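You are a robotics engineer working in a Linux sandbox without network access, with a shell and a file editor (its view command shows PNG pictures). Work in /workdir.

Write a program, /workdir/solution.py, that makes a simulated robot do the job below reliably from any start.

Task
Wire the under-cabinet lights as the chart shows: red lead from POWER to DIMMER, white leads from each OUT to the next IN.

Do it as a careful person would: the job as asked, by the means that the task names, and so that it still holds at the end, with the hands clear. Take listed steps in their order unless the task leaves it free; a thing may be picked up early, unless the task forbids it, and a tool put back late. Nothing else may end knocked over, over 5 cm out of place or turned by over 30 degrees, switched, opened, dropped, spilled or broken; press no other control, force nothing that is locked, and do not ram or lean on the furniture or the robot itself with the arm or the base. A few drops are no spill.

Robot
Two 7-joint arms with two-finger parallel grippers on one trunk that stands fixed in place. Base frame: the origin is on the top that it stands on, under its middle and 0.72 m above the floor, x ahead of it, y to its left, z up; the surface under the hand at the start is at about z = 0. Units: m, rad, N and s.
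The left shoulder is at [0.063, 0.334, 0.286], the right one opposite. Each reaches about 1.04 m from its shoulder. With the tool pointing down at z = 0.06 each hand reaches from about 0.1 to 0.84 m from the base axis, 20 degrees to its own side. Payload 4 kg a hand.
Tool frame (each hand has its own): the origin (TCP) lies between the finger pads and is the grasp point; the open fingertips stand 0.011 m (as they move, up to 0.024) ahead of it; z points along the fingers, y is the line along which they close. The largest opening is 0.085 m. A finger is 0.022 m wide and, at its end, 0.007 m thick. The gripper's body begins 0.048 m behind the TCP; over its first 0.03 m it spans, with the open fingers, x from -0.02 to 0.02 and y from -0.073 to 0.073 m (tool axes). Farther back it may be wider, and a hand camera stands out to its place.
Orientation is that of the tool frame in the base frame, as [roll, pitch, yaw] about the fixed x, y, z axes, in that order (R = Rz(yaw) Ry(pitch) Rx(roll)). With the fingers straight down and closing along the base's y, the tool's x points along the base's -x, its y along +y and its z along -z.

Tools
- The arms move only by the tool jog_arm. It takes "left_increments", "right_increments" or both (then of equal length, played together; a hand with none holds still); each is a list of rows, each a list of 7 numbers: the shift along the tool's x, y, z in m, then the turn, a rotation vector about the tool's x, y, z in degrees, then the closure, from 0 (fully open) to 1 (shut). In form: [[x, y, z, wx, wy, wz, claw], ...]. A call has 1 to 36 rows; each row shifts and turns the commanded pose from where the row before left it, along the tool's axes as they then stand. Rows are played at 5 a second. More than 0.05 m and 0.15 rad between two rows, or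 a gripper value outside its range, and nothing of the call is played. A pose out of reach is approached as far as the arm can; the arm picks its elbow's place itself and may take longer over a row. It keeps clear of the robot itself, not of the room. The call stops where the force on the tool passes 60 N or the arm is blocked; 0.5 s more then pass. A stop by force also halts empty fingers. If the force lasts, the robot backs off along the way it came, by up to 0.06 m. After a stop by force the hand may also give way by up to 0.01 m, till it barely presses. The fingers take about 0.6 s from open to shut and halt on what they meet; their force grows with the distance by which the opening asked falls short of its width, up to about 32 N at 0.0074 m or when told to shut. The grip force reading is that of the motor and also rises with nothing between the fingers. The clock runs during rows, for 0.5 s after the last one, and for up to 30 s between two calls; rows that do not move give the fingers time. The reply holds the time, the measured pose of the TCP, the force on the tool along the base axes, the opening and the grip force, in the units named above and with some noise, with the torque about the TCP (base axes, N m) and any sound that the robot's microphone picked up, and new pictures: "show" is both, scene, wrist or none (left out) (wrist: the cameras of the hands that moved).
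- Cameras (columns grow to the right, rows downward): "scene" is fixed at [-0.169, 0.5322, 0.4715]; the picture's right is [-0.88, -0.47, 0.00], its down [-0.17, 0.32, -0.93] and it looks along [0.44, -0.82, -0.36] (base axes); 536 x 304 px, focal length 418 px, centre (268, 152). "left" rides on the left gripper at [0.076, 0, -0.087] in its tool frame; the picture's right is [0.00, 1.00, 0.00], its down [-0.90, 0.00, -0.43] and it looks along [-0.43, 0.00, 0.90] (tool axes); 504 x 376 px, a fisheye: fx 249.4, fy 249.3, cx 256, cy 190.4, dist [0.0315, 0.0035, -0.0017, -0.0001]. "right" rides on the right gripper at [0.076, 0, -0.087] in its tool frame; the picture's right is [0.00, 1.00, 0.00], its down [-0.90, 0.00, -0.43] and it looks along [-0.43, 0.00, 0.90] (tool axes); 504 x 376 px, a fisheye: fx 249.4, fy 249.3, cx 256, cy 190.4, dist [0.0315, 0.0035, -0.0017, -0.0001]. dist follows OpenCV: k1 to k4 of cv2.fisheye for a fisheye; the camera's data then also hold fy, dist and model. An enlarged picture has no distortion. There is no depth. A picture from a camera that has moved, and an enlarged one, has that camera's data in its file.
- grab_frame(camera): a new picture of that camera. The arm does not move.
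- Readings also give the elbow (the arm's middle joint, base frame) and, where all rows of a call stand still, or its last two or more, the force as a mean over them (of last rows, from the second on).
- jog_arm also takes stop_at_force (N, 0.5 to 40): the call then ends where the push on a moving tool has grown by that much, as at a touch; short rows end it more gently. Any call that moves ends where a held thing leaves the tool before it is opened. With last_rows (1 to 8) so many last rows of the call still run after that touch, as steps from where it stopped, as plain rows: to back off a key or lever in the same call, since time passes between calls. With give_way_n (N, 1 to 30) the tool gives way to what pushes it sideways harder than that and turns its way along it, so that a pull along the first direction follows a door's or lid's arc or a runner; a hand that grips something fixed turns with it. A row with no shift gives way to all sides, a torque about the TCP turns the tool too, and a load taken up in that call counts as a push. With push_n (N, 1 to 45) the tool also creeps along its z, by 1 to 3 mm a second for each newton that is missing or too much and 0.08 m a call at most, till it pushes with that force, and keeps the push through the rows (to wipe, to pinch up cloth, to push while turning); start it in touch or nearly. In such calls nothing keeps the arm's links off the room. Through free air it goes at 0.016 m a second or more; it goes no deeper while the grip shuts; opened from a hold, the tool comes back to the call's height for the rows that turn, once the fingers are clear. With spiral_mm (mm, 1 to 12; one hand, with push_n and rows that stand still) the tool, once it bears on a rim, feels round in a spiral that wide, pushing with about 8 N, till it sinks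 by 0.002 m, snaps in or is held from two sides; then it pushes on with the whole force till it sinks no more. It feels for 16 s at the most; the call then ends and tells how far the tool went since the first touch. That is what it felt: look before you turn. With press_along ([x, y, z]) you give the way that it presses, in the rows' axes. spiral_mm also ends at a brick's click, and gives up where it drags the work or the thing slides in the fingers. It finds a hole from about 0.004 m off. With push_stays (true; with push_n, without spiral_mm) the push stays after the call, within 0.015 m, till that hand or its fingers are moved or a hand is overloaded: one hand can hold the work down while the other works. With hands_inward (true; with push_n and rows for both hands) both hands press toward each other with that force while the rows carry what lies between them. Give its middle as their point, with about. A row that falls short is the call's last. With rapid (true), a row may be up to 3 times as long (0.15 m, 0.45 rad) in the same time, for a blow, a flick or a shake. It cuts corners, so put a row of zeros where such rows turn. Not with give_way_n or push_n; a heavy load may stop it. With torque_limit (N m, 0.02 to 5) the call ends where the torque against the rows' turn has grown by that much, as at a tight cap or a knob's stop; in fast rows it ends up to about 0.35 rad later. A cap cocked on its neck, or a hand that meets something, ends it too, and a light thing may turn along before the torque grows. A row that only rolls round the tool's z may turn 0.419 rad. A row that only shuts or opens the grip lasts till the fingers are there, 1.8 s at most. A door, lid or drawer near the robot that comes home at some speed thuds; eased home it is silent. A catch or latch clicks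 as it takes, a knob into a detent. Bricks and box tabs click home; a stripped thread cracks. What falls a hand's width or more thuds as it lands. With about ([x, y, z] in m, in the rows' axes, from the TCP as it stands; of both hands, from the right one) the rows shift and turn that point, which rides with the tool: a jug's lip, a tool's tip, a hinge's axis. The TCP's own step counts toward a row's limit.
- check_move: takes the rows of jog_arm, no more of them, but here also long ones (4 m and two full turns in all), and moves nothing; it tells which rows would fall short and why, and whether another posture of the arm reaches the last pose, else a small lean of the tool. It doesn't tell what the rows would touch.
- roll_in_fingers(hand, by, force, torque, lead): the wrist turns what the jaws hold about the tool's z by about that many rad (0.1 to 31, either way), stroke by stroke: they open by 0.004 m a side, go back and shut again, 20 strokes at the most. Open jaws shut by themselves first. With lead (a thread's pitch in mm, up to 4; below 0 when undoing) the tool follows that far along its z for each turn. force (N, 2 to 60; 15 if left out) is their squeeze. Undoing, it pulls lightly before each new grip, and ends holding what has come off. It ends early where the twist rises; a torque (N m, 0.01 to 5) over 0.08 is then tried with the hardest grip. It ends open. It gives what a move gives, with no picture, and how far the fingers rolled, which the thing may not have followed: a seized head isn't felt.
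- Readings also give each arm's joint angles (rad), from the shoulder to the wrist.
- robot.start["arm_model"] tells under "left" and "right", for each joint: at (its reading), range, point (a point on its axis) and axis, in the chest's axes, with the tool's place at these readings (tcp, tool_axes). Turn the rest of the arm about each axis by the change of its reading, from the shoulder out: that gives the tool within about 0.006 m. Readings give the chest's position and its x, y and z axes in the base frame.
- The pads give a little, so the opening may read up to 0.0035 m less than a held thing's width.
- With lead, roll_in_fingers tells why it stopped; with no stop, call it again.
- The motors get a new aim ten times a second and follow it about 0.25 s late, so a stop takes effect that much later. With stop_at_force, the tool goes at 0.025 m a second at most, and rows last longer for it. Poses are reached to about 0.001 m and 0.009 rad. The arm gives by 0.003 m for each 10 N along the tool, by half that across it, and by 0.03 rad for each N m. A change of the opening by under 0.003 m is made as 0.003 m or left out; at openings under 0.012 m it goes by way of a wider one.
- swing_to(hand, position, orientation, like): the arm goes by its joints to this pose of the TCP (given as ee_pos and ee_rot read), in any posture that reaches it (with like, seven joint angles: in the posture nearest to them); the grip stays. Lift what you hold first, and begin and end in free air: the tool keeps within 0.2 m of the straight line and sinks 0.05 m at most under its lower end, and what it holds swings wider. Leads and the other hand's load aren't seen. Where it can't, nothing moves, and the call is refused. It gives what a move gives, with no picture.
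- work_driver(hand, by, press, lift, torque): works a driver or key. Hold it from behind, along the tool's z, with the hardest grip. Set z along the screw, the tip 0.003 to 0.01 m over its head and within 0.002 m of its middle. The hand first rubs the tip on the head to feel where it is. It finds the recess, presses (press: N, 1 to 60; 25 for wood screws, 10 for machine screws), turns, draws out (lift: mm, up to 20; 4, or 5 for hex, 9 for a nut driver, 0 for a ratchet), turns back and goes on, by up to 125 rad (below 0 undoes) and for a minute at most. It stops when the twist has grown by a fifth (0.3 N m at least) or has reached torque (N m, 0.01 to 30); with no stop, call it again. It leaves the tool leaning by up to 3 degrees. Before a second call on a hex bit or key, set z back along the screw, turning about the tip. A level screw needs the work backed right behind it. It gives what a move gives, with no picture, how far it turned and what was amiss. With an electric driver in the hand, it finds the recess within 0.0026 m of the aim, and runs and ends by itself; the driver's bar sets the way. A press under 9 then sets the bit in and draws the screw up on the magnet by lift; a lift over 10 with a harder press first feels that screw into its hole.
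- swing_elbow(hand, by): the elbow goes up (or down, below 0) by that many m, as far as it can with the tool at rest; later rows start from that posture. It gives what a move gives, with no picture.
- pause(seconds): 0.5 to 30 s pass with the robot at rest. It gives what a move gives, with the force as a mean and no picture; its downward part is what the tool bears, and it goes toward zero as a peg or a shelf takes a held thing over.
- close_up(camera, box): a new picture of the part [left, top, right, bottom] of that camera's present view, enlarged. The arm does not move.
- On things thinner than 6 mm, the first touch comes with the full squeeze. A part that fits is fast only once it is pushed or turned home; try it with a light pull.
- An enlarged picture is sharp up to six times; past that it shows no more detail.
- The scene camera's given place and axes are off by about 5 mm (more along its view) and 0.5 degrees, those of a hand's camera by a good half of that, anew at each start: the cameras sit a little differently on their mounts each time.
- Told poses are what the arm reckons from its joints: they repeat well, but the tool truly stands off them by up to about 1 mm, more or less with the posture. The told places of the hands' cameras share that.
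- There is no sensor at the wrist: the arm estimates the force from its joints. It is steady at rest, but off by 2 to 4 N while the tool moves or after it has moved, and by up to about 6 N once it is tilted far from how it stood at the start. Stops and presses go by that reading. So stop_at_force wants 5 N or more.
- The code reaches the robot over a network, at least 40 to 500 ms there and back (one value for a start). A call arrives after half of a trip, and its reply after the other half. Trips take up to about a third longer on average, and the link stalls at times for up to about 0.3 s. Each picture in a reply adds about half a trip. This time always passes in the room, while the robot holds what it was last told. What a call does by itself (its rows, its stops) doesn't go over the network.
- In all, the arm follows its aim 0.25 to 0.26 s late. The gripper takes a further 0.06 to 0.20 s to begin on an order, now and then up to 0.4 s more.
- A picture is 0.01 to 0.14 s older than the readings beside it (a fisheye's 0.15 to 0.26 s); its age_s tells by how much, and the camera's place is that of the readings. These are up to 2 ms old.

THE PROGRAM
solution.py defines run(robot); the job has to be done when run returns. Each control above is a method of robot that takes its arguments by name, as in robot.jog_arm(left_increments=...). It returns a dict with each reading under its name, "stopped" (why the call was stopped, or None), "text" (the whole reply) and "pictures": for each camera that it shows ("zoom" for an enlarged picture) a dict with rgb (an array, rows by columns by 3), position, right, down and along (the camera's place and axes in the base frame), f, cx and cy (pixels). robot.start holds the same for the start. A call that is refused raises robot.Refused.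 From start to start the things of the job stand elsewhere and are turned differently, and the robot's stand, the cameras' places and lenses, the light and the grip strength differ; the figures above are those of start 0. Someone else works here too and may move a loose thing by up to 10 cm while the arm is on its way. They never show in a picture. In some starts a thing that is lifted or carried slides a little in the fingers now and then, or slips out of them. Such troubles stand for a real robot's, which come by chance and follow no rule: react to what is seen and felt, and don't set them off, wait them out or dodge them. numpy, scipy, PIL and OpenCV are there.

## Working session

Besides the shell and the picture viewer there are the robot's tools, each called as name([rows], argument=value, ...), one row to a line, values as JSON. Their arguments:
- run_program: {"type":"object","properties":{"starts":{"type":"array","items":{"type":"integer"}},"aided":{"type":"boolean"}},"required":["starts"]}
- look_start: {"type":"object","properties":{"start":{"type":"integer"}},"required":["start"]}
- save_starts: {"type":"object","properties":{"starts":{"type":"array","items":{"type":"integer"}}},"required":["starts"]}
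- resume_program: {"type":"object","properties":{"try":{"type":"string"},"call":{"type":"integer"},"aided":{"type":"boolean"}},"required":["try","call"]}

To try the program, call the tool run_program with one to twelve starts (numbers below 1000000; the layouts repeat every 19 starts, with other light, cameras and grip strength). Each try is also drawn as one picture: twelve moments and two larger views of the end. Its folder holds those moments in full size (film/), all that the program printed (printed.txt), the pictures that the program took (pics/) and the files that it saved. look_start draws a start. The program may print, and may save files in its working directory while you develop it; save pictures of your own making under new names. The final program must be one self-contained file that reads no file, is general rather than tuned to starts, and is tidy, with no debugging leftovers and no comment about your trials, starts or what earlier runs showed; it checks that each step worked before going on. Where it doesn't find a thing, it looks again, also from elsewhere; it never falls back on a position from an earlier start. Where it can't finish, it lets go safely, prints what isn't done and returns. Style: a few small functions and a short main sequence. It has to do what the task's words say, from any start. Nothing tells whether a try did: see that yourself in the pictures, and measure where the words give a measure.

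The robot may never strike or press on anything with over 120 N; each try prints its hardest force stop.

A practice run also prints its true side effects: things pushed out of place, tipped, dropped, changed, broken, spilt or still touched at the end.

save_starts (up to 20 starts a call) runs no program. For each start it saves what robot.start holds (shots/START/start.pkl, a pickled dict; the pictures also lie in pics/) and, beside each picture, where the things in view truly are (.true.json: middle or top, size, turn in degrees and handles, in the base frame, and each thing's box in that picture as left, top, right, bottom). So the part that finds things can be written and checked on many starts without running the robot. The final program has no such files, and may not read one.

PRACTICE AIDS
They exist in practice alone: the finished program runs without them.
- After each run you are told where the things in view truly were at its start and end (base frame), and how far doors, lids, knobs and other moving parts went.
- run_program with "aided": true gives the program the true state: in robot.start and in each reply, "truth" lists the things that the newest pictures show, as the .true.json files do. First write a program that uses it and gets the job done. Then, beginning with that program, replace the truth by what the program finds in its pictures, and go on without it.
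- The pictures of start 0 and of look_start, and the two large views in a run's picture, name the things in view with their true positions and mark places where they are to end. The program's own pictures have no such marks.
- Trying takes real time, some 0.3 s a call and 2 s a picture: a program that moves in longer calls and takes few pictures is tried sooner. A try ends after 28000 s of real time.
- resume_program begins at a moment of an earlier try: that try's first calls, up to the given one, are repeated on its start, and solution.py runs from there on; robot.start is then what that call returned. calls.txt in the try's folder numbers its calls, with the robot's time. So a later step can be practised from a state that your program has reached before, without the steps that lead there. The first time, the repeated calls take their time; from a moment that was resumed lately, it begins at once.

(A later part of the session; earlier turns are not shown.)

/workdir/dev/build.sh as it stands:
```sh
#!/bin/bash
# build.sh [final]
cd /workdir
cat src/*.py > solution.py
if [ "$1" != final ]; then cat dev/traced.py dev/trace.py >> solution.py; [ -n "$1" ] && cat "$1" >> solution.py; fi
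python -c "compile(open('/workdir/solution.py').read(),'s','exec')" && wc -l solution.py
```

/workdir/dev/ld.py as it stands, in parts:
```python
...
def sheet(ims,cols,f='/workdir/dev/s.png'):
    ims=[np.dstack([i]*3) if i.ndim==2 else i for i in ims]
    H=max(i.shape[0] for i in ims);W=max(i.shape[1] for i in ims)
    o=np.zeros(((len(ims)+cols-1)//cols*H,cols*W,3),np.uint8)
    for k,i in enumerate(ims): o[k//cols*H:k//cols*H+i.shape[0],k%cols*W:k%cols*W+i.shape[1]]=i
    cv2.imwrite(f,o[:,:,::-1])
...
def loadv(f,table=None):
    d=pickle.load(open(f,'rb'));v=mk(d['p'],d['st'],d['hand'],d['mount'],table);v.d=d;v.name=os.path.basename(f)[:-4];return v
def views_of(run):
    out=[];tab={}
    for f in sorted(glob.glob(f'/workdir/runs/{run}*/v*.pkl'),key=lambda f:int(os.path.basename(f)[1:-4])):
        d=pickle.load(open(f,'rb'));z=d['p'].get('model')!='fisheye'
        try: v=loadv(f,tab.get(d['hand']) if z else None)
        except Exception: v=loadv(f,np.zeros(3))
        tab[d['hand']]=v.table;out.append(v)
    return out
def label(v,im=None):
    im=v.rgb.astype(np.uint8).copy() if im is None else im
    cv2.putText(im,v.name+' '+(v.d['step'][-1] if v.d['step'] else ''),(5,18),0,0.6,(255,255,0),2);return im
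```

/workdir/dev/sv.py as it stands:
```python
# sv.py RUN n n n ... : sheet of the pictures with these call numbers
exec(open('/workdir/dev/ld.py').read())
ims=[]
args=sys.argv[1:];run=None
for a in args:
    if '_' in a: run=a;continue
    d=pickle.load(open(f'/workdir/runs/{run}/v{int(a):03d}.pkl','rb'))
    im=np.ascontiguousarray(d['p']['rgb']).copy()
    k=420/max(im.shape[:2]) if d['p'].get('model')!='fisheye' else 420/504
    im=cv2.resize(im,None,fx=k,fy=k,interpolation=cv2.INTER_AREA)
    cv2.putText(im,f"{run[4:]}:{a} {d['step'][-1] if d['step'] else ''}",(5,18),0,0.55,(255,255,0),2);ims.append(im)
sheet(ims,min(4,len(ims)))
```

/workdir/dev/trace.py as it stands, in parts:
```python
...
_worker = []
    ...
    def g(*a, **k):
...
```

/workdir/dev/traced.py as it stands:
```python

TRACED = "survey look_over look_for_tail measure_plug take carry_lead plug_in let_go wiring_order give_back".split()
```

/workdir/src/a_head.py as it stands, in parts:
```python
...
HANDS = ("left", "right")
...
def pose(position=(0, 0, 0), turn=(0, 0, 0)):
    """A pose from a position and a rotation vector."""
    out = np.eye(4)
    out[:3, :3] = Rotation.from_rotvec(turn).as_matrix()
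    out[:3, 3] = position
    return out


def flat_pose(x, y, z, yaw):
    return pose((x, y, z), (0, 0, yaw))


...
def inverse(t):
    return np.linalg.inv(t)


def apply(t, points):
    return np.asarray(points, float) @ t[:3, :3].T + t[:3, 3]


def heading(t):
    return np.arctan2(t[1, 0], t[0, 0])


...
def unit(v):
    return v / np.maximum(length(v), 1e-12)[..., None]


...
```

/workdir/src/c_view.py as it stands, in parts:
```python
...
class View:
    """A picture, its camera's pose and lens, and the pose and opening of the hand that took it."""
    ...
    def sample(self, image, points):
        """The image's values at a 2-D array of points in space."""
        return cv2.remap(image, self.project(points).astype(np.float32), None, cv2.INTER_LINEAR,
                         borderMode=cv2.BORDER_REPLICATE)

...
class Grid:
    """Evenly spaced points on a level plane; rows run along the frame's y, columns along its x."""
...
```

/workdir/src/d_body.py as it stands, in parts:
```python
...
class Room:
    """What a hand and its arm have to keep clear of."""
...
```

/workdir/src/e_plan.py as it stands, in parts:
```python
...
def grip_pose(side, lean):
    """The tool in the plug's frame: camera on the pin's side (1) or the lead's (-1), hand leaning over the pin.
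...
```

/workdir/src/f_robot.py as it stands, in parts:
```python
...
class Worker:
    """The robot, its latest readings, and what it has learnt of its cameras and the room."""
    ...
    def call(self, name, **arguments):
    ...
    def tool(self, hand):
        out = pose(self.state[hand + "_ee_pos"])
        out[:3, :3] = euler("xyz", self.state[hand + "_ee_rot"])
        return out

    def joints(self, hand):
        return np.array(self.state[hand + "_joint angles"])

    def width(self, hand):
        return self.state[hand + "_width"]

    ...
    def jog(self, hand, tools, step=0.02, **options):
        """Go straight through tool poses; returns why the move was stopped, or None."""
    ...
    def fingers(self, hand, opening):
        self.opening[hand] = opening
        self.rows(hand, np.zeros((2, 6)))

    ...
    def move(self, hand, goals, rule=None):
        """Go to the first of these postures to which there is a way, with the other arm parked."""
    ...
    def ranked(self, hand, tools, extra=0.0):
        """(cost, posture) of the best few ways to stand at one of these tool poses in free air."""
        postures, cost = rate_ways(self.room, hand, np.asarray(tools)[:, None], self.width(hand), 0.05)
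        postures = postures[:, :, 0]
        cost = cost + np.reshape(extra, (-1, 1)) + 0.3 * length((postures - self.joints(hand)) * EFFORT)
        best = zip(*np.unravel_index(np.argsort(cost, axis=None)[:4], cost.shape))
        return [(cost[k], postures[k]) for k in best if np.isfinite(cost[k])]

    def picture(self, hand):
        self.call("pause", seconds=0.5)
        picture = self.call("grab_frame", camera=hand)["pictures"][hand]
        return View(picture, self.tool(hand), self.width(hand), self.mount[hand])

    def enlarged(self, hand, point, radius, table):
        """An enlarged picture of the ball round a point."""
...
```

View /workdir/dev/s.png

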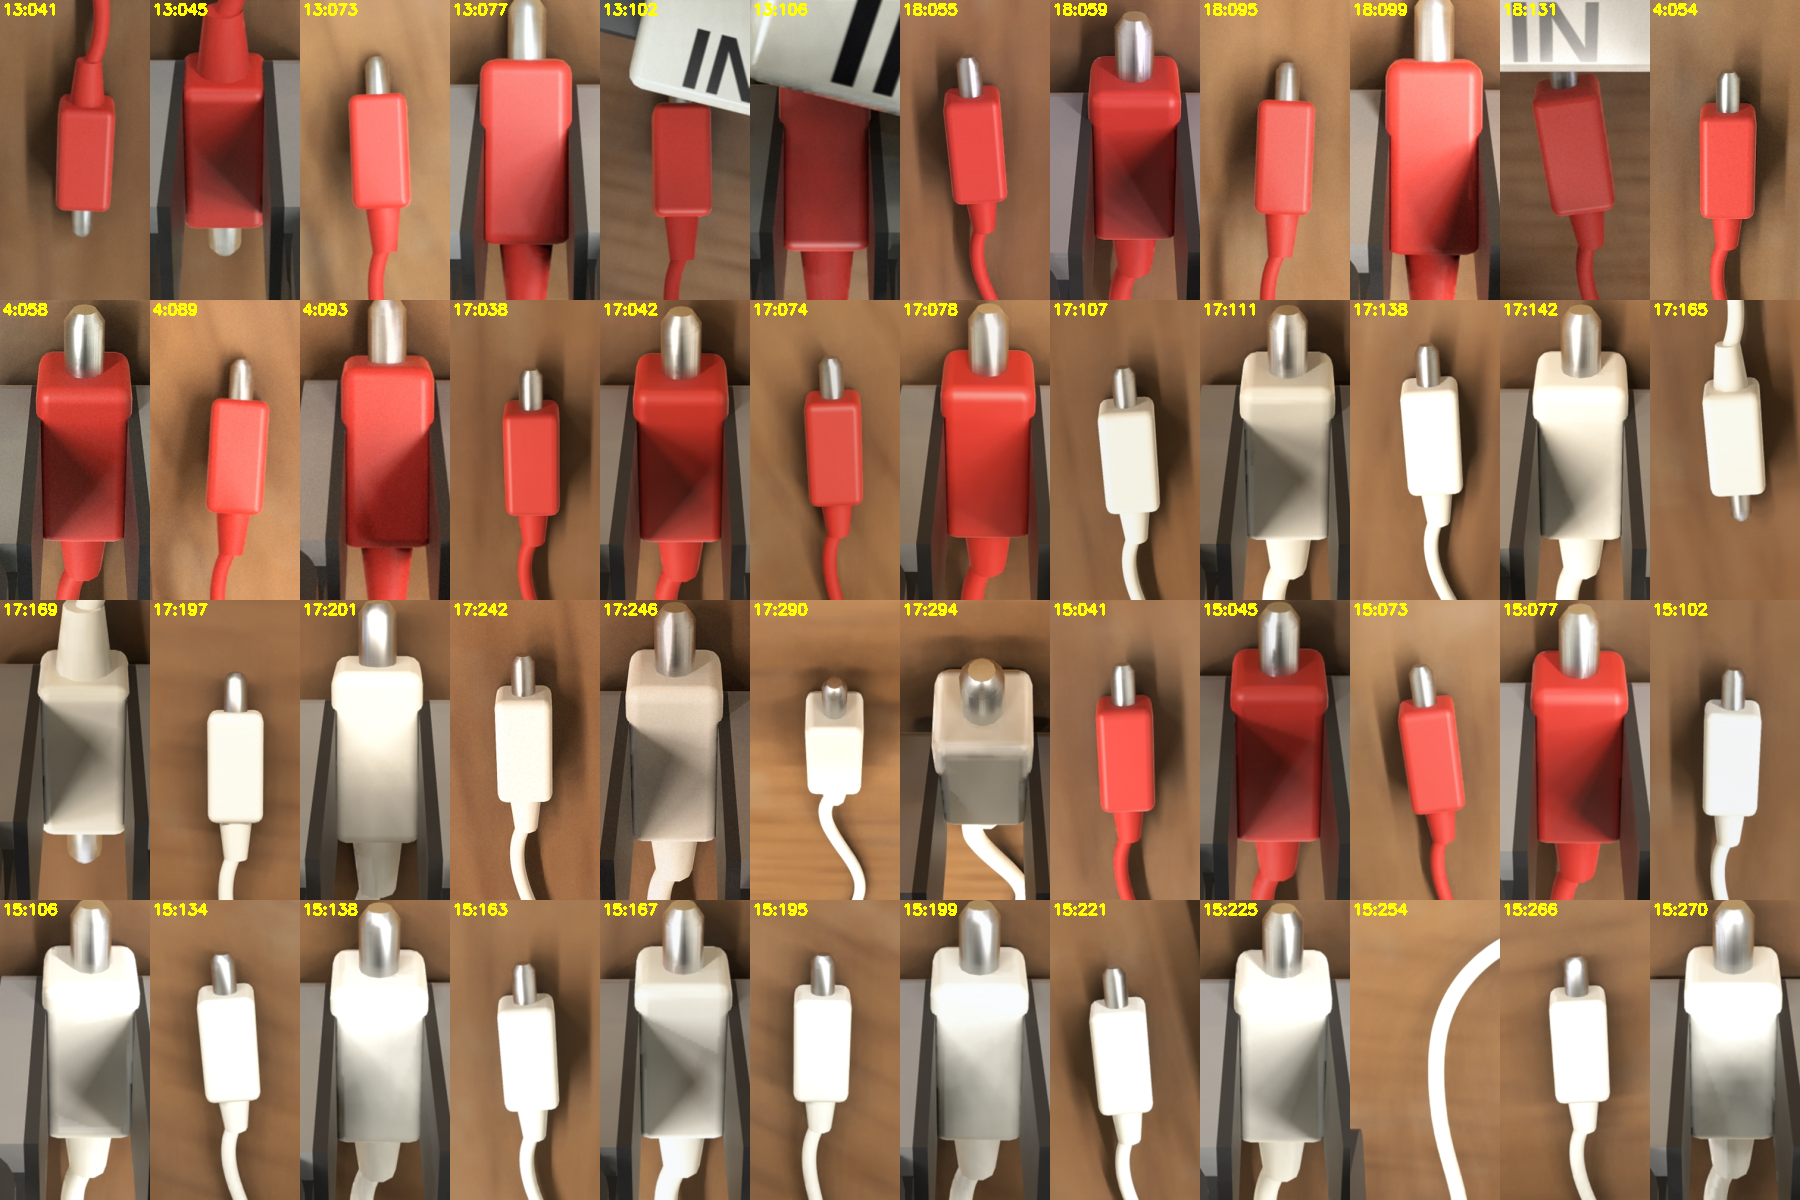

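```bash
cd /workdir && cat dev/x2.py; grep -n "let_go\|adjust" runs/026_start15/log.txt | head; sed -n '/look_for_tail red/,/look_over white/p' runs/026_start15/log.txt | tail -12 | cut -c1-200; echo; sed -n '/no white/,$p' runs/026_start16/printed.txt | head -3; tail -42 runs/026_start16/log.txt | cut -c1-300
```

```text
def run(robot):
    w = Worker.__new__(Worker); w.robot=robot; w.state=robot.start; w.opening={"right":0,"left":0.085}; w.heard=""; w.room=None; w.mount={"right":np.eye(4)}
    h="right"; T0=w.tool(h)
    def go(d,n,**k):
        r=robot.jog_arm(right_increments=[[*(T0[:3,:3].T@d).tolist(),0,0,0,1]]*n,**k)
        print(d,n,r["right_ee_pos"],r["right_joint angles"],[l for l in r["text"].split("\n") if not l.startswith(("left","chest","right_","t:"))])
    for d in (0.003,0.006,0.012,0.02):
        print(d,robot.check_move(right_increments=[[*(T0[:3,:3].T@(-d,0,0)).tolist(),0,0,0,1]])["text"][:300])
    go((0,0,-0.004),2,stop_at_force=10)
    go((-0.002,0,0),1)
    go((-0.002,0,0),1)
    go((-0.002,0,0),1)
    go((0,0,-0.004),2)
    go((-0.002,0,0),1)
    go((0,0,-0.004),2)
25:   adjust [ 0.3268 -0.0944  0.0001] -11.37 [[-0.0, 0.0, -0.0, -0.0, 0.0, -0.0], [0.0, 0.0, 4.8, -5.0, 0.7, 0.0]] resid [[-0.0, 0.2, -0.2, 7.3, -1.0, -0.1]]
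29:   adjust [ 0.3288 -0.0918  0.0001] -11.35 [[0.0, 0.0, -0.0, -0.0, -0.0, 0.0], [-3.1, -1.2, 4.9, -4.8, 1.0, -0.1]] resid [[-0.1, 0.2, -0.4, 7.0, -1.2, -0.3], [0.1, -0.1, 0.4, -2.2, 1.9, 0.3]]
34:   adjust [ 0.3289 -0.0914  0.0001] -11.41 [[-0.0, 0.0, 0.0, -0.0, 0.0, -0.0], [-3.4, -1.2, 5.1, -3.6, 1.5, 1.4]] resid [[0.0, 0.1, -0.6, 6.6, -2.5, -0.7], [-0.2, -0.1, 0.1, -0.6, 1.4, 0.2], [0.0, 0.1, 0.1, -3.0, -1.6, 0.3]]
71:>> let_go right
74:<< let_go None cpu 0.0
102:>> let_go right
105:<< let_go None cpu 0.0
141:>> let_go right
144:<< let_go None cpu 0.0
172:>> let_go right
81 close_up right
82 t144 jog r 2 {} [0.2974, -0.1109, 0.0731] [0.7, 0.45, -0.05, 2.24, 0.03, 0.44, 0.61] [0.6, 0.4, -1.3] 0.0133 
83 t146 jog r 6 {'stop_at_force': 10} [0.2973, -0.1113, 0.0449] [0.73, 0.53, -0.02, 2.26, 0.04, 0.35, 0.57] [1.0, -0.8, 0.6] 0.0133 
84 t147 jog r 1 {} [0.2974, -0.1114, 0.0451] [0.72, 0.53, -0.03, 2.25, 0.04, 0.36, 0.58] [0.8, -1.0, -0.4] 0.0133 
   press from [-11.1  -0.1   0.2   1.2   7.    2.6]
   press 91 -6.8:9 -5.9:11 -5.1:15 -4.3:17 -0.4:18* -0.4:21* -0.3:2* end [-0.3 -0.7 -1.   3.2  4.   2.7] [-2.2 -0.4 -3.6]
<< plug_in None cpu 0.0
>> let_go right
92 t156 jog r 2 {} [0.3003, -0.1009, 0.0448] [0.73, 0.54, -0.03, 2.22, 0.04, 0.38, 0.57] [-0.2, -1.6, -0.3] 0.0217 
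93 t157 jog r 4 {} [0.2998, -0.1009, 0.115] [0.74, 0.36, -0.02, 2.16, 0.01, 0.62, 0.6] [0.1, -1.0, -2.5] 0.0217 
<< let_go None cpu 0.0
>> look_over white

setback: no white plug is to be seen that a hand can take
setback: no white plug is to be seen that a hand can take
setback: no white plug is to be seen that a hand can take
200 grab_frame left
201 close_up left
   fit plug 0.88 [2.6, 0.9, 0.0, 0.2, -0.2, 124.5]
<< measure_plug (u0.3165 v-0.2647 z0.0065 h-113) cpu 0.1
202 t418 jog l 3 {} [0.3701, 0.3652, 0.0414] [-0.11, 0.53, 0.02, 2.29, -0.04, 0.32, -1.03] [0.1, 2.0, 1.0] 0.0317 
203 t420 jog l 4 {'stop_at_force': 10} [0.37, 0.3657, 0.0245] [-0.09, 0.58, 0.03, 2.3, -0.05, 0.26, -1.04] [0.3, 1.8, 0.2] 0.0317 
204 t422 jog l 2 {} [0.3704, 0.3655, 0.0247] [-0.09, 0.58, 0.03, 2.3, -0.05, 0.26, -1.04] [0.3, 1.8, 1.2] 0.013 
205 close_up left
206 t424 jog l 4 {} [0.3705, 0.3661, 0.0852] [-0.08, 0.41, 0.04, 2.25, -0.04, 0.5, -1.03] [-0.4, 0.7, -0.1] 0.013 
<< take [-0.0018  0.      0.0182 -3.14   -0.0059 -0.0047] cpu 0.2
207 t431 swing l [0.3976, 0.1057, 0.1045] [0.59, 0.5, 0.0, 1.94, 0.0, 0.7, 0.96] dq 0.03 [0.7, 2.7, 0.4] 0.0133 
>> plug_in [0.6 left 2 OUT side1 lean0 roll0 plug(u0.3170 v-0.2690 z0.0065 h-112)]
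209 close_up left
210 t434 jog l 2 {} [0.3964, 0.1286, 0.0723] [0.51, 0.55, -0.04, 2.02, 0.03, 0.57, 0.97] [-0.3, 1.2, 0.7] 0.0133 
211 t437 jog l 6 {'stop_at_force': 10} [0.3966, 0.1288, 0.0438] [0.5, 0.61, -0.04, 2.04, 0.03, 0.49, 0.98] [1.0, 1.9, 0.9] 0.0133 
212 t438 jog l 1 {} [0.397, 0.1285, 0.0437] [0.51, 0.62, -0.04, 2.02, 0.04, 0.5, 0.97] [0.8, 1.5, 0.7] 0.013 
   press from [-11.    0.1  -0.5  -7.2   1.    1.5]
   press 218 -6.9:10 -5.8:13 -5.0:17 -1.3:14* -1.3:18* -1.3:2* end [-1.3  0.8 -0.8 -1.   5.   1.5] [-2.   3.9 -2.3]
<< plug_in None cpu 0.1
>> let_go left
219 t449 jog l 2 {} [0.3974, 0.118, 0.0446] [0.54, 0.62, -0.03, 2.01, 0.04, 0.51, 0.94] [1.2, 0.8, 0.4] 0.0216 
220 t450 jog l 4 {} [0.3973, 0.1182, 0.1149] [0.54, 0.47, -0.02, 1.95, 0.02, 0.72, 0.96] [0.1, 0.3, -1.0] 0.0216 
<< let_go None cpu 0.0
>> look_over white
221 t453 swing l [0.4884, 0.0851, 0.2043] [0.38, 0.48, -0.01, 1.6, -0.24, 1.01, 1.19] dq 0.01 [-0.1, 2.2, 0.5] 0.0216 
222 t455 swing l [0.5603, 0.0683, 0.3333] [0.23, 0.49, 0.0, 1.24, -0.5, 1.31, 1.42] dq 0.02 [0.8, 1.4, 0.1] 0.0216 
224 grab_frame left
<< look_over [[0.98 (u0.1040 v0.1960 z0.0065 h-0)] [0.95 (u-0.1630 v0.1900 z0.0065 h180)]] cpu 2.2
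>> look_over white
225 t460 swing l [0.56, 0.0681, 0.3328] [0.23, 0.49, 0.0, 1.24, -0.5, 1.31, 1.42] dq 0.02 [0.7, 1.3, 0.2] 0.0216 
227 grab_frame left
<< look_over [[0.98 (u0.1040 v0.1960 z0.0065 h-0)] [0.96 (u-0.1630 v0.1900 z0.0065 h180)]] cpu 2.2
>> look_over white
228 t467 swing l [0.5547, 0.2613, 0.2775] [-0.01, 0.47, 0.0, 1.37, -0.25, 1.3, 1.62] dq 0.01 [2.1, 1.8, 1.5] 0.0216 
230 grab_frame left
<< look_over [] cpu 2.2
>> look_over white
231 t475 swing l [0.7492, 0.044, 0.2571] [0.24, 0.92, 0.0, 0.7, -0.41, 1.24, 0.99] dq 0.01 [2.0, 1.6, 0.4] 0.0216 
233 grab_frame left
<< look_over [[0.99 (u0.1040 v0.1970 z0.0065 h-0)] [0.99 (u-0.1630 v0.1910 z0.0065 h180)]] cpu 2.2
234 t484 swing l [0.8177, 0.2144, 0.8496] [0.12, 0.46, 0.0, 0.6, -0.21, 0.42, 0.75] dq 0.02 [5.1, 1.3, 0.7] 0.0216 
235 t488 swing l [0.2408, 0.33, 1.2901] [0.0, 0.0, 0.0, 0.5, 0.0, -0.4, 0.5] dq 0.03 [6.7, 3.1, 0.1] 0.0216 
```

```bash
cd /workdir && cat > dev/x4.py <<'EOF'
def revive(robot, rail, h, opening=0.022, chart=None):
    w = Worker.__new__(Worker); w.robot=robot; w.state=robot.start; w.opening={k:0.085 for k in HANDS}; w.opening[h]=opening
    w.heard=""; w.mount={k:np.eye(4) for k in HANDS}; w.rng=np.random.default_rng(0); w.sightings=[]; w.stray=None; w.tried=[]
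    w.room=Room(rail,{k:w.joints(k) for k in HANDS}); w.room.working=h; w.room.chart=chart
    w.lens={k:View(robot.grab_frame(camera=k)["pictures"][k], w.tool(k), w.width(k), np.eye(4)) for k in HANDS}
    _worker[:]=[w]
    return w
def run(robot):
    h="right"; w=revive(robot, flat_pose(0.3289,-0.0914,0,np.radians(-11.41)), h); R=w.room.rail
    def at(u,v,z): return R @ flat_pose(u,v,z+0.024,np.pi/2) @ np.diag([1,-1,-1.,1])
    def shot():
        w.jog(h,[at(-0.05,-0.16,0.13)]); w.picture(h)
    def drag(*pts):
        w.jog(h,[at(*pts[0],0.05),at(*pts[0],0.001)]); w.jog(h,[at(*p,0.001) for p in pts[1:]],0.008); w.picture(h)
        w.jog(h,[at(*pts[-1],0.06)]); shot(); w.call("pause",seconds=25); w.picture(h)
    w.fingers(h,0); shot()
    drag((-0.07,-0.10),(-0.03,-0.10),(0.01,-0.08),(0.025,-0.06))
    drag((-0.07,-0.165),(-0.07,-0.10),(-0.07,-0.06))
EOF
dev/build.sh dev/x4.py
```

```text
1322 solution.py
```

resume_program(try="026_start15", call=93)

```text
start 15: the program ran to its end; ended at 239 s after 28 calls; force stops 1, the hardest at 79 N; side effects: none; picture: runs/027_start15/film.png
truly, at the start (base frame, m): red lead middle [0.67, -0.021, 0.003]; red plug middle [0.543, 0.016, 0.007], turned 43.0 degrees; red plug middle [0.796, -0.059, 0.007], turned 58.0 degrees; white lead middle [0.248, 0.071, 0.003]; white plug middle [0.125, 0.119, 0.007], turned 47.0 degrees; white plug middle [0.371, 0.023, 0.007], turned 30.0 degrees; white lead middle [0.348, 0.092, 0.003]; white plug middle [0.22, 0.122, 0.007], turned 55.0 degrees; white plug middle [0.477, 0.063, 0.007], turned 38.0 degrees; white lead middle [0.702, 0.061, 0.003]; white plug middle [0.571, 0.079, 0.007], turned 60.0 degrees; white plug middle [0.832, 0.043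, 0.007], turned 44.0 degrees; wiring chart middle [0.533, 0.25, 0.133], turned -18.0 degrees
truly, at the end (base frame, m): red lead middle [0.252, -0.164, 0.008]; red plug middle [0.217, -0.084, 0.026], turned -55.0 degrees; red plug middle [0.323, -0.148, 0.011], turned -142.0 degrees; white lead middle [0.248, 0.071, 0.003]; white plug middle [0.125, 0.119, 0.007], turned 47.0 degrees; white plug middle [0.371, 0.023, 0.007], turned 30.0 degrees; white lead middle [0.348, 0.092, 0.003]; white plug middle [0.22, 0.122, 0.007], turned 55.0 degrees; white plug middle [0.477, 0.063, 0.007], turned 38.0 degrees; white lead middle [0.702, 0.061, 0.003]; white plug middle [0.571, 0.079, 0.007], turned 60.0 degrees; white plug middle [0.832, 0.043, 0.007], turned 44.0 degrees
```

```bash
cd /workdir && cat runs/027_start15/log.txt | cut -c1-330; python dev/sv.py 027_start15 $(ls runs/027_start15/v*.pkl | sed 's/.*v0*\([0-9]*\).pkl/\1/')
```

```text
1 t159 jog r 2 {} [0.2998, -0.101, 0.1149] [0.74, 0.36, -0.02, 2.16, 0.01, 0.62, 0.6] [0.2, -1.1, -2.4] 0.0 
2 t161 jog r 8 {} [0.248, -0.2381, 0.1542] [0.48, 0.02, 0.04, 2.43, -0.0, 0.69, 0.93] [-0.3, 0.5, -0.8] 0.0 
4 grab_frame right
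5 t165 jog r 9 {} [0.2411, -0.1761, 0.0268] [0.65, 0.53, -0.07, 2.53, 0.45, 0.09, 0.22] [2.0, -2.1, 5.6] 0.0 
6 t169 jog r 15 {} [0.3359, -0.1546, 0.0241] [0.36, 0.62, -0.26, 2.23, 0.44, 0.35, 0.39] [-12.4, 1.0, 6.1] 0.0 
8 grab_frame right
9 t171 jog r 4 {} [0.3334, -0.1544, 0.0745] [0.27, 0.5, -0.38, 2.19, 0.34, 0.53, 0.46] [-20.6, 8.2, -16.0] 0.0 
10 t173 jog r 8 {} [0.2909, -0.1808, 0.1117] [0.07, 0.3, -0.51, 2.36, 0.18, 0.48, 0.67] [-0.8, 16.9, -18.9] 0.0 stops so far: 1, the hardest at 79 N | stopped in row 7 (right hand): the force on the tool passed its limit at 79 N (the readings are from after the stop); the commanded pose is now the measured one
12 grab_frame right
15 grab_frame right
16 t203 jog r 8 {} [0.2457, -0.223, 0.0879] [-0.14, 0.35, -0.78, 2.53, 0.61, 0.4, 0.2] [-3.0, 12.2, 0.3] 0.0 heard: pop | stops so far: 1, the hardest at 79 N
17 t206 jog r 15 {} [0.2473, -0.1468, 0.0269] [0.14, 0.79, -0.93, 2.41, 1.27, 0.66, -0.75] [-1.4, -6.8, 13.4] 0.0 stops so far: 1, the hardest at 79 N
19 grab_frame right
20 t209 jog r 3 {} [0.249, -0.1336, 0.0819] [-0.01, 0.68, -1.15, 2.35, 1.0, 0.75, -0.51] [0.7, -1.0, -1.8] 0.0 stops so far: 1, the hardest at 79 N
21 t211 jog r 7 {} [0.2472, -0.2384, 0.1533] [-0.78, 0.58, -1.69, 2.41, 0.73, 0.95, -0.04] [0.9, 0.5, -0.1] 0.0 stops so far: 1, the hardest at 79 N
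23 grab_frame right
26 grab_frame right
```

View /workdir/dev/s.png

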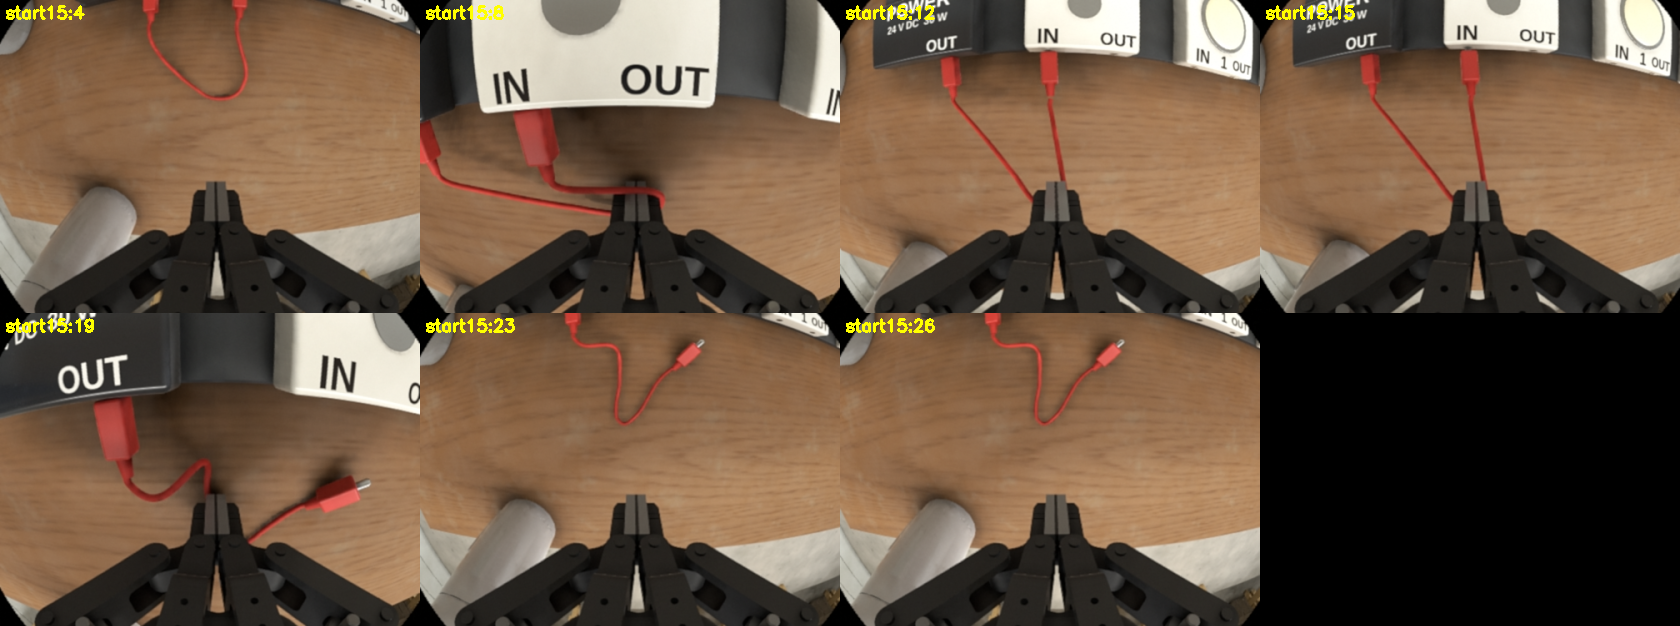

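```bash
cd /workdir && grep -n "adjust" runs/026_start14/log.txt | cut -c1-80; sed -n '/look_for_tail red/,/look_over white/p' runs/026_start14/log.txt | tail -7 | cut -c1-200; python - <<'EOF'
exec(open('/workdir/dev/ld.py').read())
vs=views_of('027_start15')
ims=[]
for v in (vs[0],vs[-1]):
    R=v.d['rail'];g=Grid(R,(-0.16,-0.18),(0.06,0.04),0.0004,0.004)
    im=v.sample(v.rgb,g.points).astype(np.uint8)
    im[::50,::5]=0;im[::5,::50]=0
    ims.append(im[::-1])
sheet(ims,2)
EOF
```

```text
25:   adjust [ 0.4365 -0.0907  0.    ] -4.93 [[0.0, -0.0, -0.0, 0.0, 0.0, 0.0], 
30:   adjust [ 0.4368 -0.0886  0.    ] -4.93 [[-0.0, -0.0, -0.0, 0.0, -0.0, -0.0
34:   adjust [ 0.4369 -0.0885  0.    ] -4.95 [[0.0, -0.0, -0.0, -0.0, -0.0, -0.0
   press 89 -7.0:10 -6.3:13 -5.8:17 -1.9:17* -1.9:19* -1.9:4* end [-1.9 -0.7 -0.5 -2.   7.   1.7] [-3.6 -1.  -1.1]
<< plug_in None cpu 0.0
>> let_go right
90 t151 jog r 2 {} [0.4087, -0.1021, 0.0442] [0.56, 0.65, -0.03, 1.94, 0.04, 0.56, 0.88] [-0.9, -1.4, -0.5] 0.0221 
91 t152 jog r 4 {} [0.409, -0.1019, 0.115] [0.54, 0.51, -0.05, 1.88, 0.04, 0.76, 0.88] [0.3, -0.1, -0.2] 0.0221 
<< let_go None cpu 0.0
>> look_over white
```

View /workdir/dev/s.png

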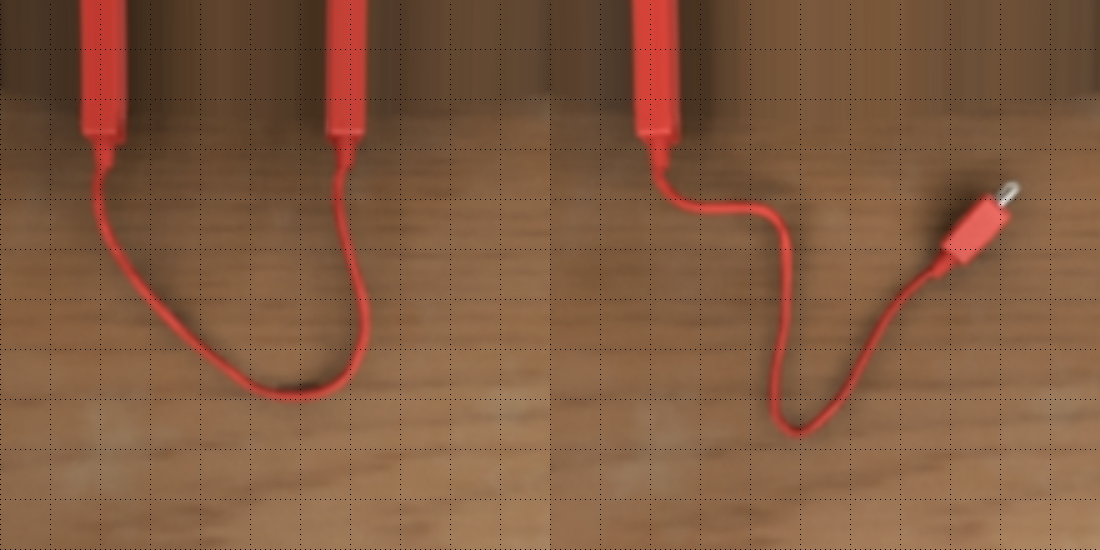

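```bash
cd /workdir && python - <<'EOF'
s=open('dev/x4.py').read()
head=s[:s.index('def run')]
open('dev/revive.py','w').write(head)
open('dev/x4.py','w').write(head+'''
def run(robot):
    h="right"; w=revive(robot, flat_pose(0.4369,-0.0885,0,np.radians(-4.95)), h); R=w.room.rail
    def at(u,v,z): return R @ flat_pose(u,v,z+0.024,np.pi/2) @ np.diag([1,-1,-1.,1])
    def shot():
        w.jog(h,[at(-0.07,-0.10,0.16)]); return w.picture(h)
    def apex(v):
        g=Grid(R,(-0.16,-0.16),(0.04,-0.04),0.001,0.003); m=v.sample(v.tint["red"],g.points)>0.6
        r,c=np.nonzero(m); k=r<=r.min()+3
        return -0.16+0.001*c[k].mean(), -0.16+0.001*r[k].mean()
    u,v=apex(shot()); print(u,v)
    w.fingers(h,0)
    # push from outside
    w.jog(h,[at(u,v-0.025,0.05),at(u,v-0.025,0.001)]); w.jog(h,[at(u,v+0.02,0.001)],0.008); w.jog(h,[at(u,v+0.015,0.003),at(u,v+0.015,0.06)]); shot()
    w.jog(h,[at(u,v-0.0,0.05),at(u,v-0.0,0.001)]); w.jog(h,[at(-0.07,-0.045,0.001)],0.008); w.picture(h); w.jog(h,[at(-0.07,-0.05,0.003),at(-0.07,-0.05,0.06)]); shot()
    w.call("pause",seconds=25); w.picture(h)
    w.jog(h,[at(-0.07,-0.075,0.05),at(-0.07,-0.075,0.001)]); w.jog(h,[at(-0.07,-0.022,0.001)],0.008); w.picture(h); w.jog(h,[at(-0.07,-0.027,0.003),at(-0.07,-0.027,0.06)]); shot()
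    w.call("pause",seconds=25); w.picture(h)
''')
EOF
dev/build.sh dev/x4.py
cat > dev/top.py <<'EOF'
# top.py RUN u0 u1 v0 v1 [n...] : rectified top views of the fisheye pictures of a run
exec(open('/workdir/dev/ld.py').read())
u0,u1,v0,v1=map(float,sys.argv[2:6]);want=[int(a) for a in sys.argv[6:]]
ims=[]
for f in sorted(glob.glob(f'/workdir/runs/{sys.argv[1]}*/v*.pkl')):
    if want and int(f[-7:-4]) not in want: continue
    d=pickle.load(open(f,'rb'))
    if d['p'].get('model')!='fisheye': continue
    v=loadv(f);g=Grid(d['rail'],(u0,v0),(u1,v1),0.0005,0.004)
    im=v.sample(v.rgb,g.points).astype(np.uint8)
    im[::40,::5]=0;im[::5,::40]=0
    ims.append(label(v,np.ascontiguousarray(im[::-1])))
sheet(ims,min(len(ims),max(1,1700//ims[0].shape[1])))
EOF
```

```text
1329 solution.py
```

resume_program(try="026_start14", call=91)

```text
start 14: the program ran to its end; ended at 240 s after 34 calls; force stops 0; side effects: none; picture: runs/028_start14/film.png
truly, at the start (base frame, m): red lead middle [0.732, 0.019, 0.003]; red plug middle [0.602, 0.043, 0.007], turned 49.0 degrees; red plug middle [0.862, -0.004, 0.007], turned 65.0 degrees; white lead middle [0.378, 0.038, 0.003]; white plug middle [0.247, 0.056, 0.007], turned 60.0 degrees; white plug middle [0.508, 0.021, 0.007], turned 43.0 degrees; white lead middle [0.414, 0.101, 0.003]; white plug middle [0.282, 0.107, 0.007], turned 66.0 degrees; white plug middle [0.545, 0.095, 0.007], turned 49.0 degrees; white lead middle [0.797, 0.059, 0.003]; white plug middle [0.666, 0.069, 0.007], turned 64.0 degrees; white plug middle [0.928, 0.05, 0.007], turned 47.0 degrees; wiring chart middle [0.614, 0.264, 0.133], turned -20.0 degrees
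truly, at the end (base frame, m): red lead middle [0.368, -0.126, 0.014]; red plug middle [0.324, -0.091, 0.025], turned 54.0 degrees; red plug middle [0.41, -0.099, 0.026], turned 86.0 degrees; white lead middle [0.378, 0.038, 0.003]; white plug middle [0.247, 0.056, 0.007], turned 60.0 degrees; white plug middle [0.508, 0.021, 0.007], turned 43.0 degrees; white lead middle [0.414, 0.101, 0.003]; white plug middle [0.282, 0.107, 0.007], turned 66.0 degrees; white plug middle [0.545, 0.095, 0.007], turned 49.0 degrees; white lead middle [0.797, 0.059, 0.003]; white plug middle [0.666, 0.069, 0.007], turned 64.0 degrees; white plug middle [0.928, 0.05, 0.007], turned 47.0 degrees
-0.039522727272727265 -0.11645454545454545
```

```bash
cd /workdir && cut -c1-200 runs/028_start14/log.txt | grep jog | cut -c1-150; python dev/top.py 028 -0.16 0.04 -0.16 0.04
```

```text
1 t154 jog r 6 {} [0.3588, -0.1825, 0.1836] [0.41, 0.22, -0.05, 2.05, 0.02, 0.87, 1.01] [0.4, 0.5, -1.3] 0.0221 
4 t157 jog r 2 {} [0.3584, -0.1827, 0.1832] [0.41, 0.22, -0.05, 2.05, 0.02, 0.87, 1.0] [0.3, 0.4, -0.6] 0.0 
5 t160 jog r 10 {} [0.3863, -0.2252, 0.0253] [0.3, 0.61, -0.01, 2.2, -0.0, 0.33, 1.18] [-0.6, 0.3, 0.0] 0.0 
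6 t161 jog r 6 {} [0.3885, -0.1809, 0.0247] [0.44, 0.62, 0.02, 2.14, -0.02, 0.37, 1.07] [0.1, -0.3, -0.4] 0.0 
7 t163 jog r 4 {} [0.3892, -0.1867, 0.0848] [0.4, 0.47, 0.0, 2.11, -0.01, 0.56, 1.09] [-0.4, -0.4, -0.7] 0.0 
8 t164 jog r 6 {} [0.3574, -0.182, 0.1831] [0.44, 0.22, -0.02, 2.05, 0.0, 0.86, 1.03] [0.0, -0.1, -1.0] 0.0 
11 t168 jog r 9 {} [0.3878, -0.2011, 0.0271] [0.38, 0.61, 0.01, 2.17, -0.01, 0.36, 1.12] [-1.3, -0.3, 5.3] 0.0 
12 t171 jog r 10 {} [0.3653, -0.1308, 0.0265] [0.61, 0.62, 0.04, 2.13, -0.04, 0.39, 0.94] [2.0, -7.7, 11.0] 0.0 
15 t173 jog r 4 {} [0.3614, -0.1305, 0.0808] [0.61, 0.48, 0.05, 2.1, -0.06, 0.55, 0.97] [0.5, -0.7, -0.5] 0.0 
16 t175 jog r 6 {} [0.3584, -0.1819, 0.1841] [0.5, 0.22, 0.06, 2.05, -0.03, 0.87, 1.06] [-0.4, 0.4, -0.7] 0.0 
22 t205 jog r 9 {} [0.3605, -0.1581, 0.0243] [0.55, 0.61, 0.04, 2.19, -0.06, 0.34, 1.03] [-0.2, -0.4, -0.8] 0.0 
23 t207 jog r 7 {} [0.3661, -0.104, 0.0251] [0.68, 0.64, 0.06, 2.08, -0.08, 0.42, 0.92] [-1.6, -1.2, -0.5] 0.0 
26 t210 jog r 4 {} [0.3646, -0.1099, 0.084] [0.67, 0.5, 0.06, 2.05, -0.05, 0.59, 0.92] [-0.8, 0.3, -1.5] 0.0 
27 t212 jog r 7 {} [0.3589, -0.1831, 0.184] [0.52, 0.22, 0.08, 2.05, -0.03, 0.87, 1.06] [-1.4, 1.5, -1.4] 0.0 
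```

View /workdir/dev/s.png

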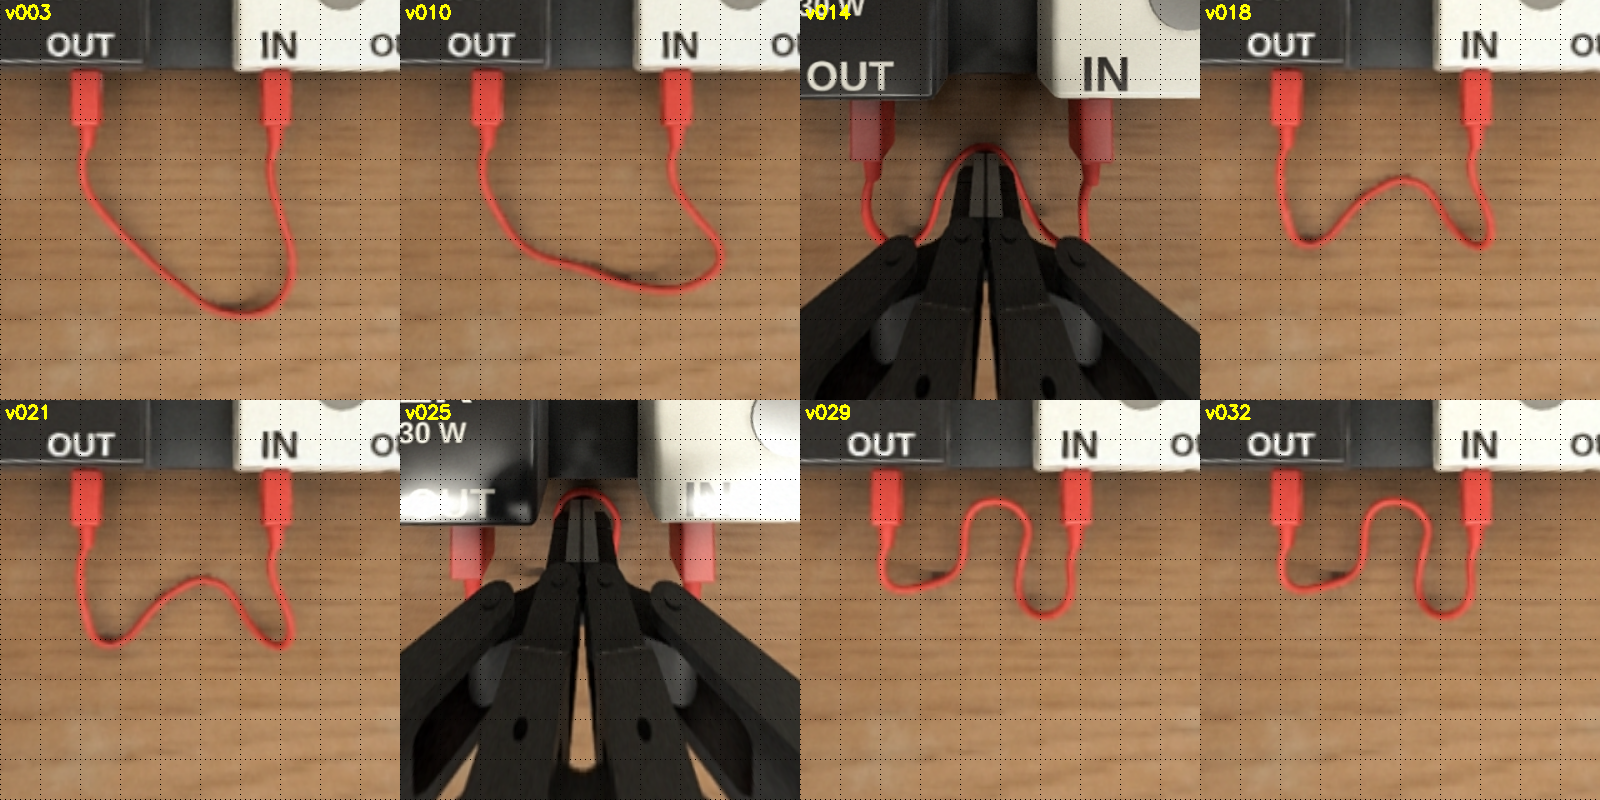

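```bash
cd /workdir && python -c "import mujoco" ; sed -n '/look_for_tail red/,/plug_in/p' runs/026_start14/log.txt | cut -c1-170; cat dev/revive.py > dev/x4.py; cat >> dev/x4.py <<'EOF'
def run(robot):
    h="right"; w=revive(robot, flat_pose(0.4369,-0.0885,0,np.radians(-4.95)), h, 0); R=w.room.rail
    G=grip_pose(1,0)
    def at(u,v,z,yaw=90): return R @ flat_pose(u,v,z,np.radians(yaw)) @ G
    A=np.array([-0.113,-0.037,0.026]); uf=-0.027
    def taut(d,yaw=90,L=0.21):
        t=A+L*unit(np.array(d,float)); y=np.radians(yaw); return (t[0]+0.0245*np.cos(y),t[1]+0.0245*np.sin(y),t[2],yaw)
    # the left hand looks from the side
    w.room.working=None
    cam=inverse(w.lens["left"].tool) @ w.lens["left"].camera
    p=apply(R,(-0.08,-0.03,0.02))
    cams=np.array([flat_pose(*p,heading(R)+y) @ pose(turn=(np.pi-0.75,0,0)) @ pose((0,0,-0.33)) for y in (-np.pi/2,-np.pi/2+0.2,-np.pi/2-0.2)])
    w.room.postures["right"]=w.joints("right")
    w.move("left",[q for _,q in w.ranked("left",cams@inverse(cam))])
    def go(*pts):
        s=w.jog(h,[at(*p) for p in pts],0.015)
        if s: print(s)
    def show():
        w.call("pause",seconds=0.5); w.enlarged("left",p,0.11,np.zeros(3))
    end=[(uf,-0.0235,0.056),(uf,-0.0235,0.026)]
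    go((uf,-0.03,0.13,60))
    for path in ([taut((0.2,0.93,0.3)),(uf+0.03,0.08,0.06),(uf+0.02,-0.0,0.06)],
                 [taut((0.15,0.55,0.8)),(uf,0.06,0.06)],
                 [taut((0.0,0.93,0.3)),(uf-0.04,0.1,0.06),(uf-0.02,0.02,0.06)],
                 [taut((0.5,0.8,0.2),60),(uf+0.07,0.04,0.06,0),(uf+0.05,-0.02,0.06,45)],
                 [taut((0.2,0.93,0.3),130),(uf+0.01,0.08,0.06,170),(uf+0.01,-0.0,0.06,130)],
                 [taut((0.95,0.1,0.2),20),(uf+0.08,-0.03,0.06,90)]):
        go((uf,0,0.12)); go(path[0]); show(); go(*path[1:]); show(); go(*end); show()
        go(end[0])
EOF
dev/build.sh dev/x4.py
```

```text
>> look_for_tail red POWER OUT 0
65 t120 swing r [0.2945, -0.2615, 0.197] [0.28, -0.16, 0.0, 2.44, -0.01, 0.62, 0.03] dq 0.01 [-1.1, 1.0, -0.5] 0.0221 
67 grab_frame right
<< look_for_tail (u-0.0450 v-0.2400 z0.0065 h-45) cpu 0.7
68 t125 swing r [0.3703, -0.3221, 0.0944] [0.03, 0.38, -0.0, 2.25, -0.0, 0.52, -0.9] dq 0.04 [-1.3, 0.8, 0.3] 0.0221 
>> take [0.6 right DIMMER IN side1 lean0 roll0 plug(u-0.0450 v-0.2400 z0.0065 h-45)] red
69 t126 jog r 2 {} [0.3702, -0.3221, 0.0944] [0.05, 0.38, 0.04, 2.25, -0.02, 0.52, -0.87] [-1.3, 0.8, 0.2] 0.032 
>> measure_plug right red
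71 grab_frame right
72 close_up right
   fit plug 0.77 [0.4, -0.6, -0.0, -0.7, 0.1, 52.9]
<< measure_plug (u-0.0442 v-0.2437 z0.0065 h-42) cpu 0.1
73 t129 jog r 3 {} [0.37, -0.326, 0.0409] [0.02, 0.53, 0.01, 2.29, -0.03, 0.32, -0.8] [-0.7, 0.0, 0.1] 0.032 
74 t130 jog r 4 {'stop_at_force': 10} [0.3706, -0.3256, 0.0253] [0.02, 0.58, 0.01, 2.3, -0.03, 0.27, -0.8] [-1.7, 0.3, -0.8] 0.032 
75 t131 jog r 2 {} [0.3705, -0.3256, 0.0252] [0.01, 0.58, 0.0, 2.31, -0.03, 0.25, -0.79] [-0.3, 0.6, -0.6] 0.0128 
76 close_up right
77 t132 jog r 3 {} [0.3714, -0.326, 0.0855] [0.03, 0.4, 0.03, 2.25, -0.02, 0.49, -0.81] [-1.3, 1.1, -0.9] 0.0128 
<< take [-0.0023  0.      0.0187 -3.134  -0.006   0.    ] cpu 0.2
78 t138 swing r [0.4095, -0.0885, 0.1042] [0.6, 0.54, -0.0, 1.87, -0.0, 0.73, 0.88] dq 0.03 [0.0, -1.1, -0.2] 0.0131 
>> plug_in [0.6 right DIMMER IN side1 lean0 roll0 plug(u-0.0450 v-0.2400 z0.0065 h-45)]
1340 solution.py
```

resume_program(try="026_start14", call=77)

```text
start 14: the program ran to its end; ended at 218 s after 71 calls; force stops 0; side effects: undercab red lead b is still touched; picture: runs/029_start14/film.png
truly, at the start (base frame, m): red lead middle [0.732, 0.019, 0.003]; red plug middle [0.602, 0.043, 0.007], turned 49.0 degrees; red plug middle [0.862, -0.004, 0.007], turned 65.0 degrees; white lead middle [0.378, 0.038, 0.003]; white plug middle [0.247, 0.056, 0.007], turned 60.0 degrees; white plug middle [0.508, 0.021, 0.007], turned 43.0 degrees; white lead middle [0.414, 0.101, 0.003]; white plug middle [0.282, 0.107, 0.007], turned 66.0 degrees; white plug middle [0.545, 0.095, 0.007], turned 49.0 degrees; white lead middle [0.797, 0.059, 0.003]; white plug middle [0.666, 0.069, 0.007], turned 64.0 degrees; white plug middle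 [0.928, 0.05, 0.007], turned 47.0 degrees; wiring chart middle [0.614, 0.264, 0.133], turned -20.0 degrees
truly, at the end (base frame, m): red lead middle [0.408, -0.119, 0.03]; red plug middle [0.324, -0.091, 0.025], turned -25.0 degrees; red plug middle [0.422, -0.056, 0.059], turned -52.0 degrees; white lead middle [0.378, 0.038, 0.003]; white plug middle [0.247, 0.056, 0.007], turned 60.0 degrees; white plug middle [0.508, 0.021, 0.007], turned 43.0 degrees; white lead middle [0.414, 0.101, 0.003]; white plug middle [0.282, 0.107, 0.007], turned 66.0 degrees; white plug middle [0.545, 0.095, 0.007], turned 49.0 degrees; white lead middle [0.797, 0.059, 0.003]; white plug middle [0.666, 0.069, 0.007], turned 64.0 degrees; white plug middle [0.928, 0.05, 0.007], turned 47.0 degrees; wiring chart middle [0.614, 0.264, 0.133], turned -20.0 degrees
```

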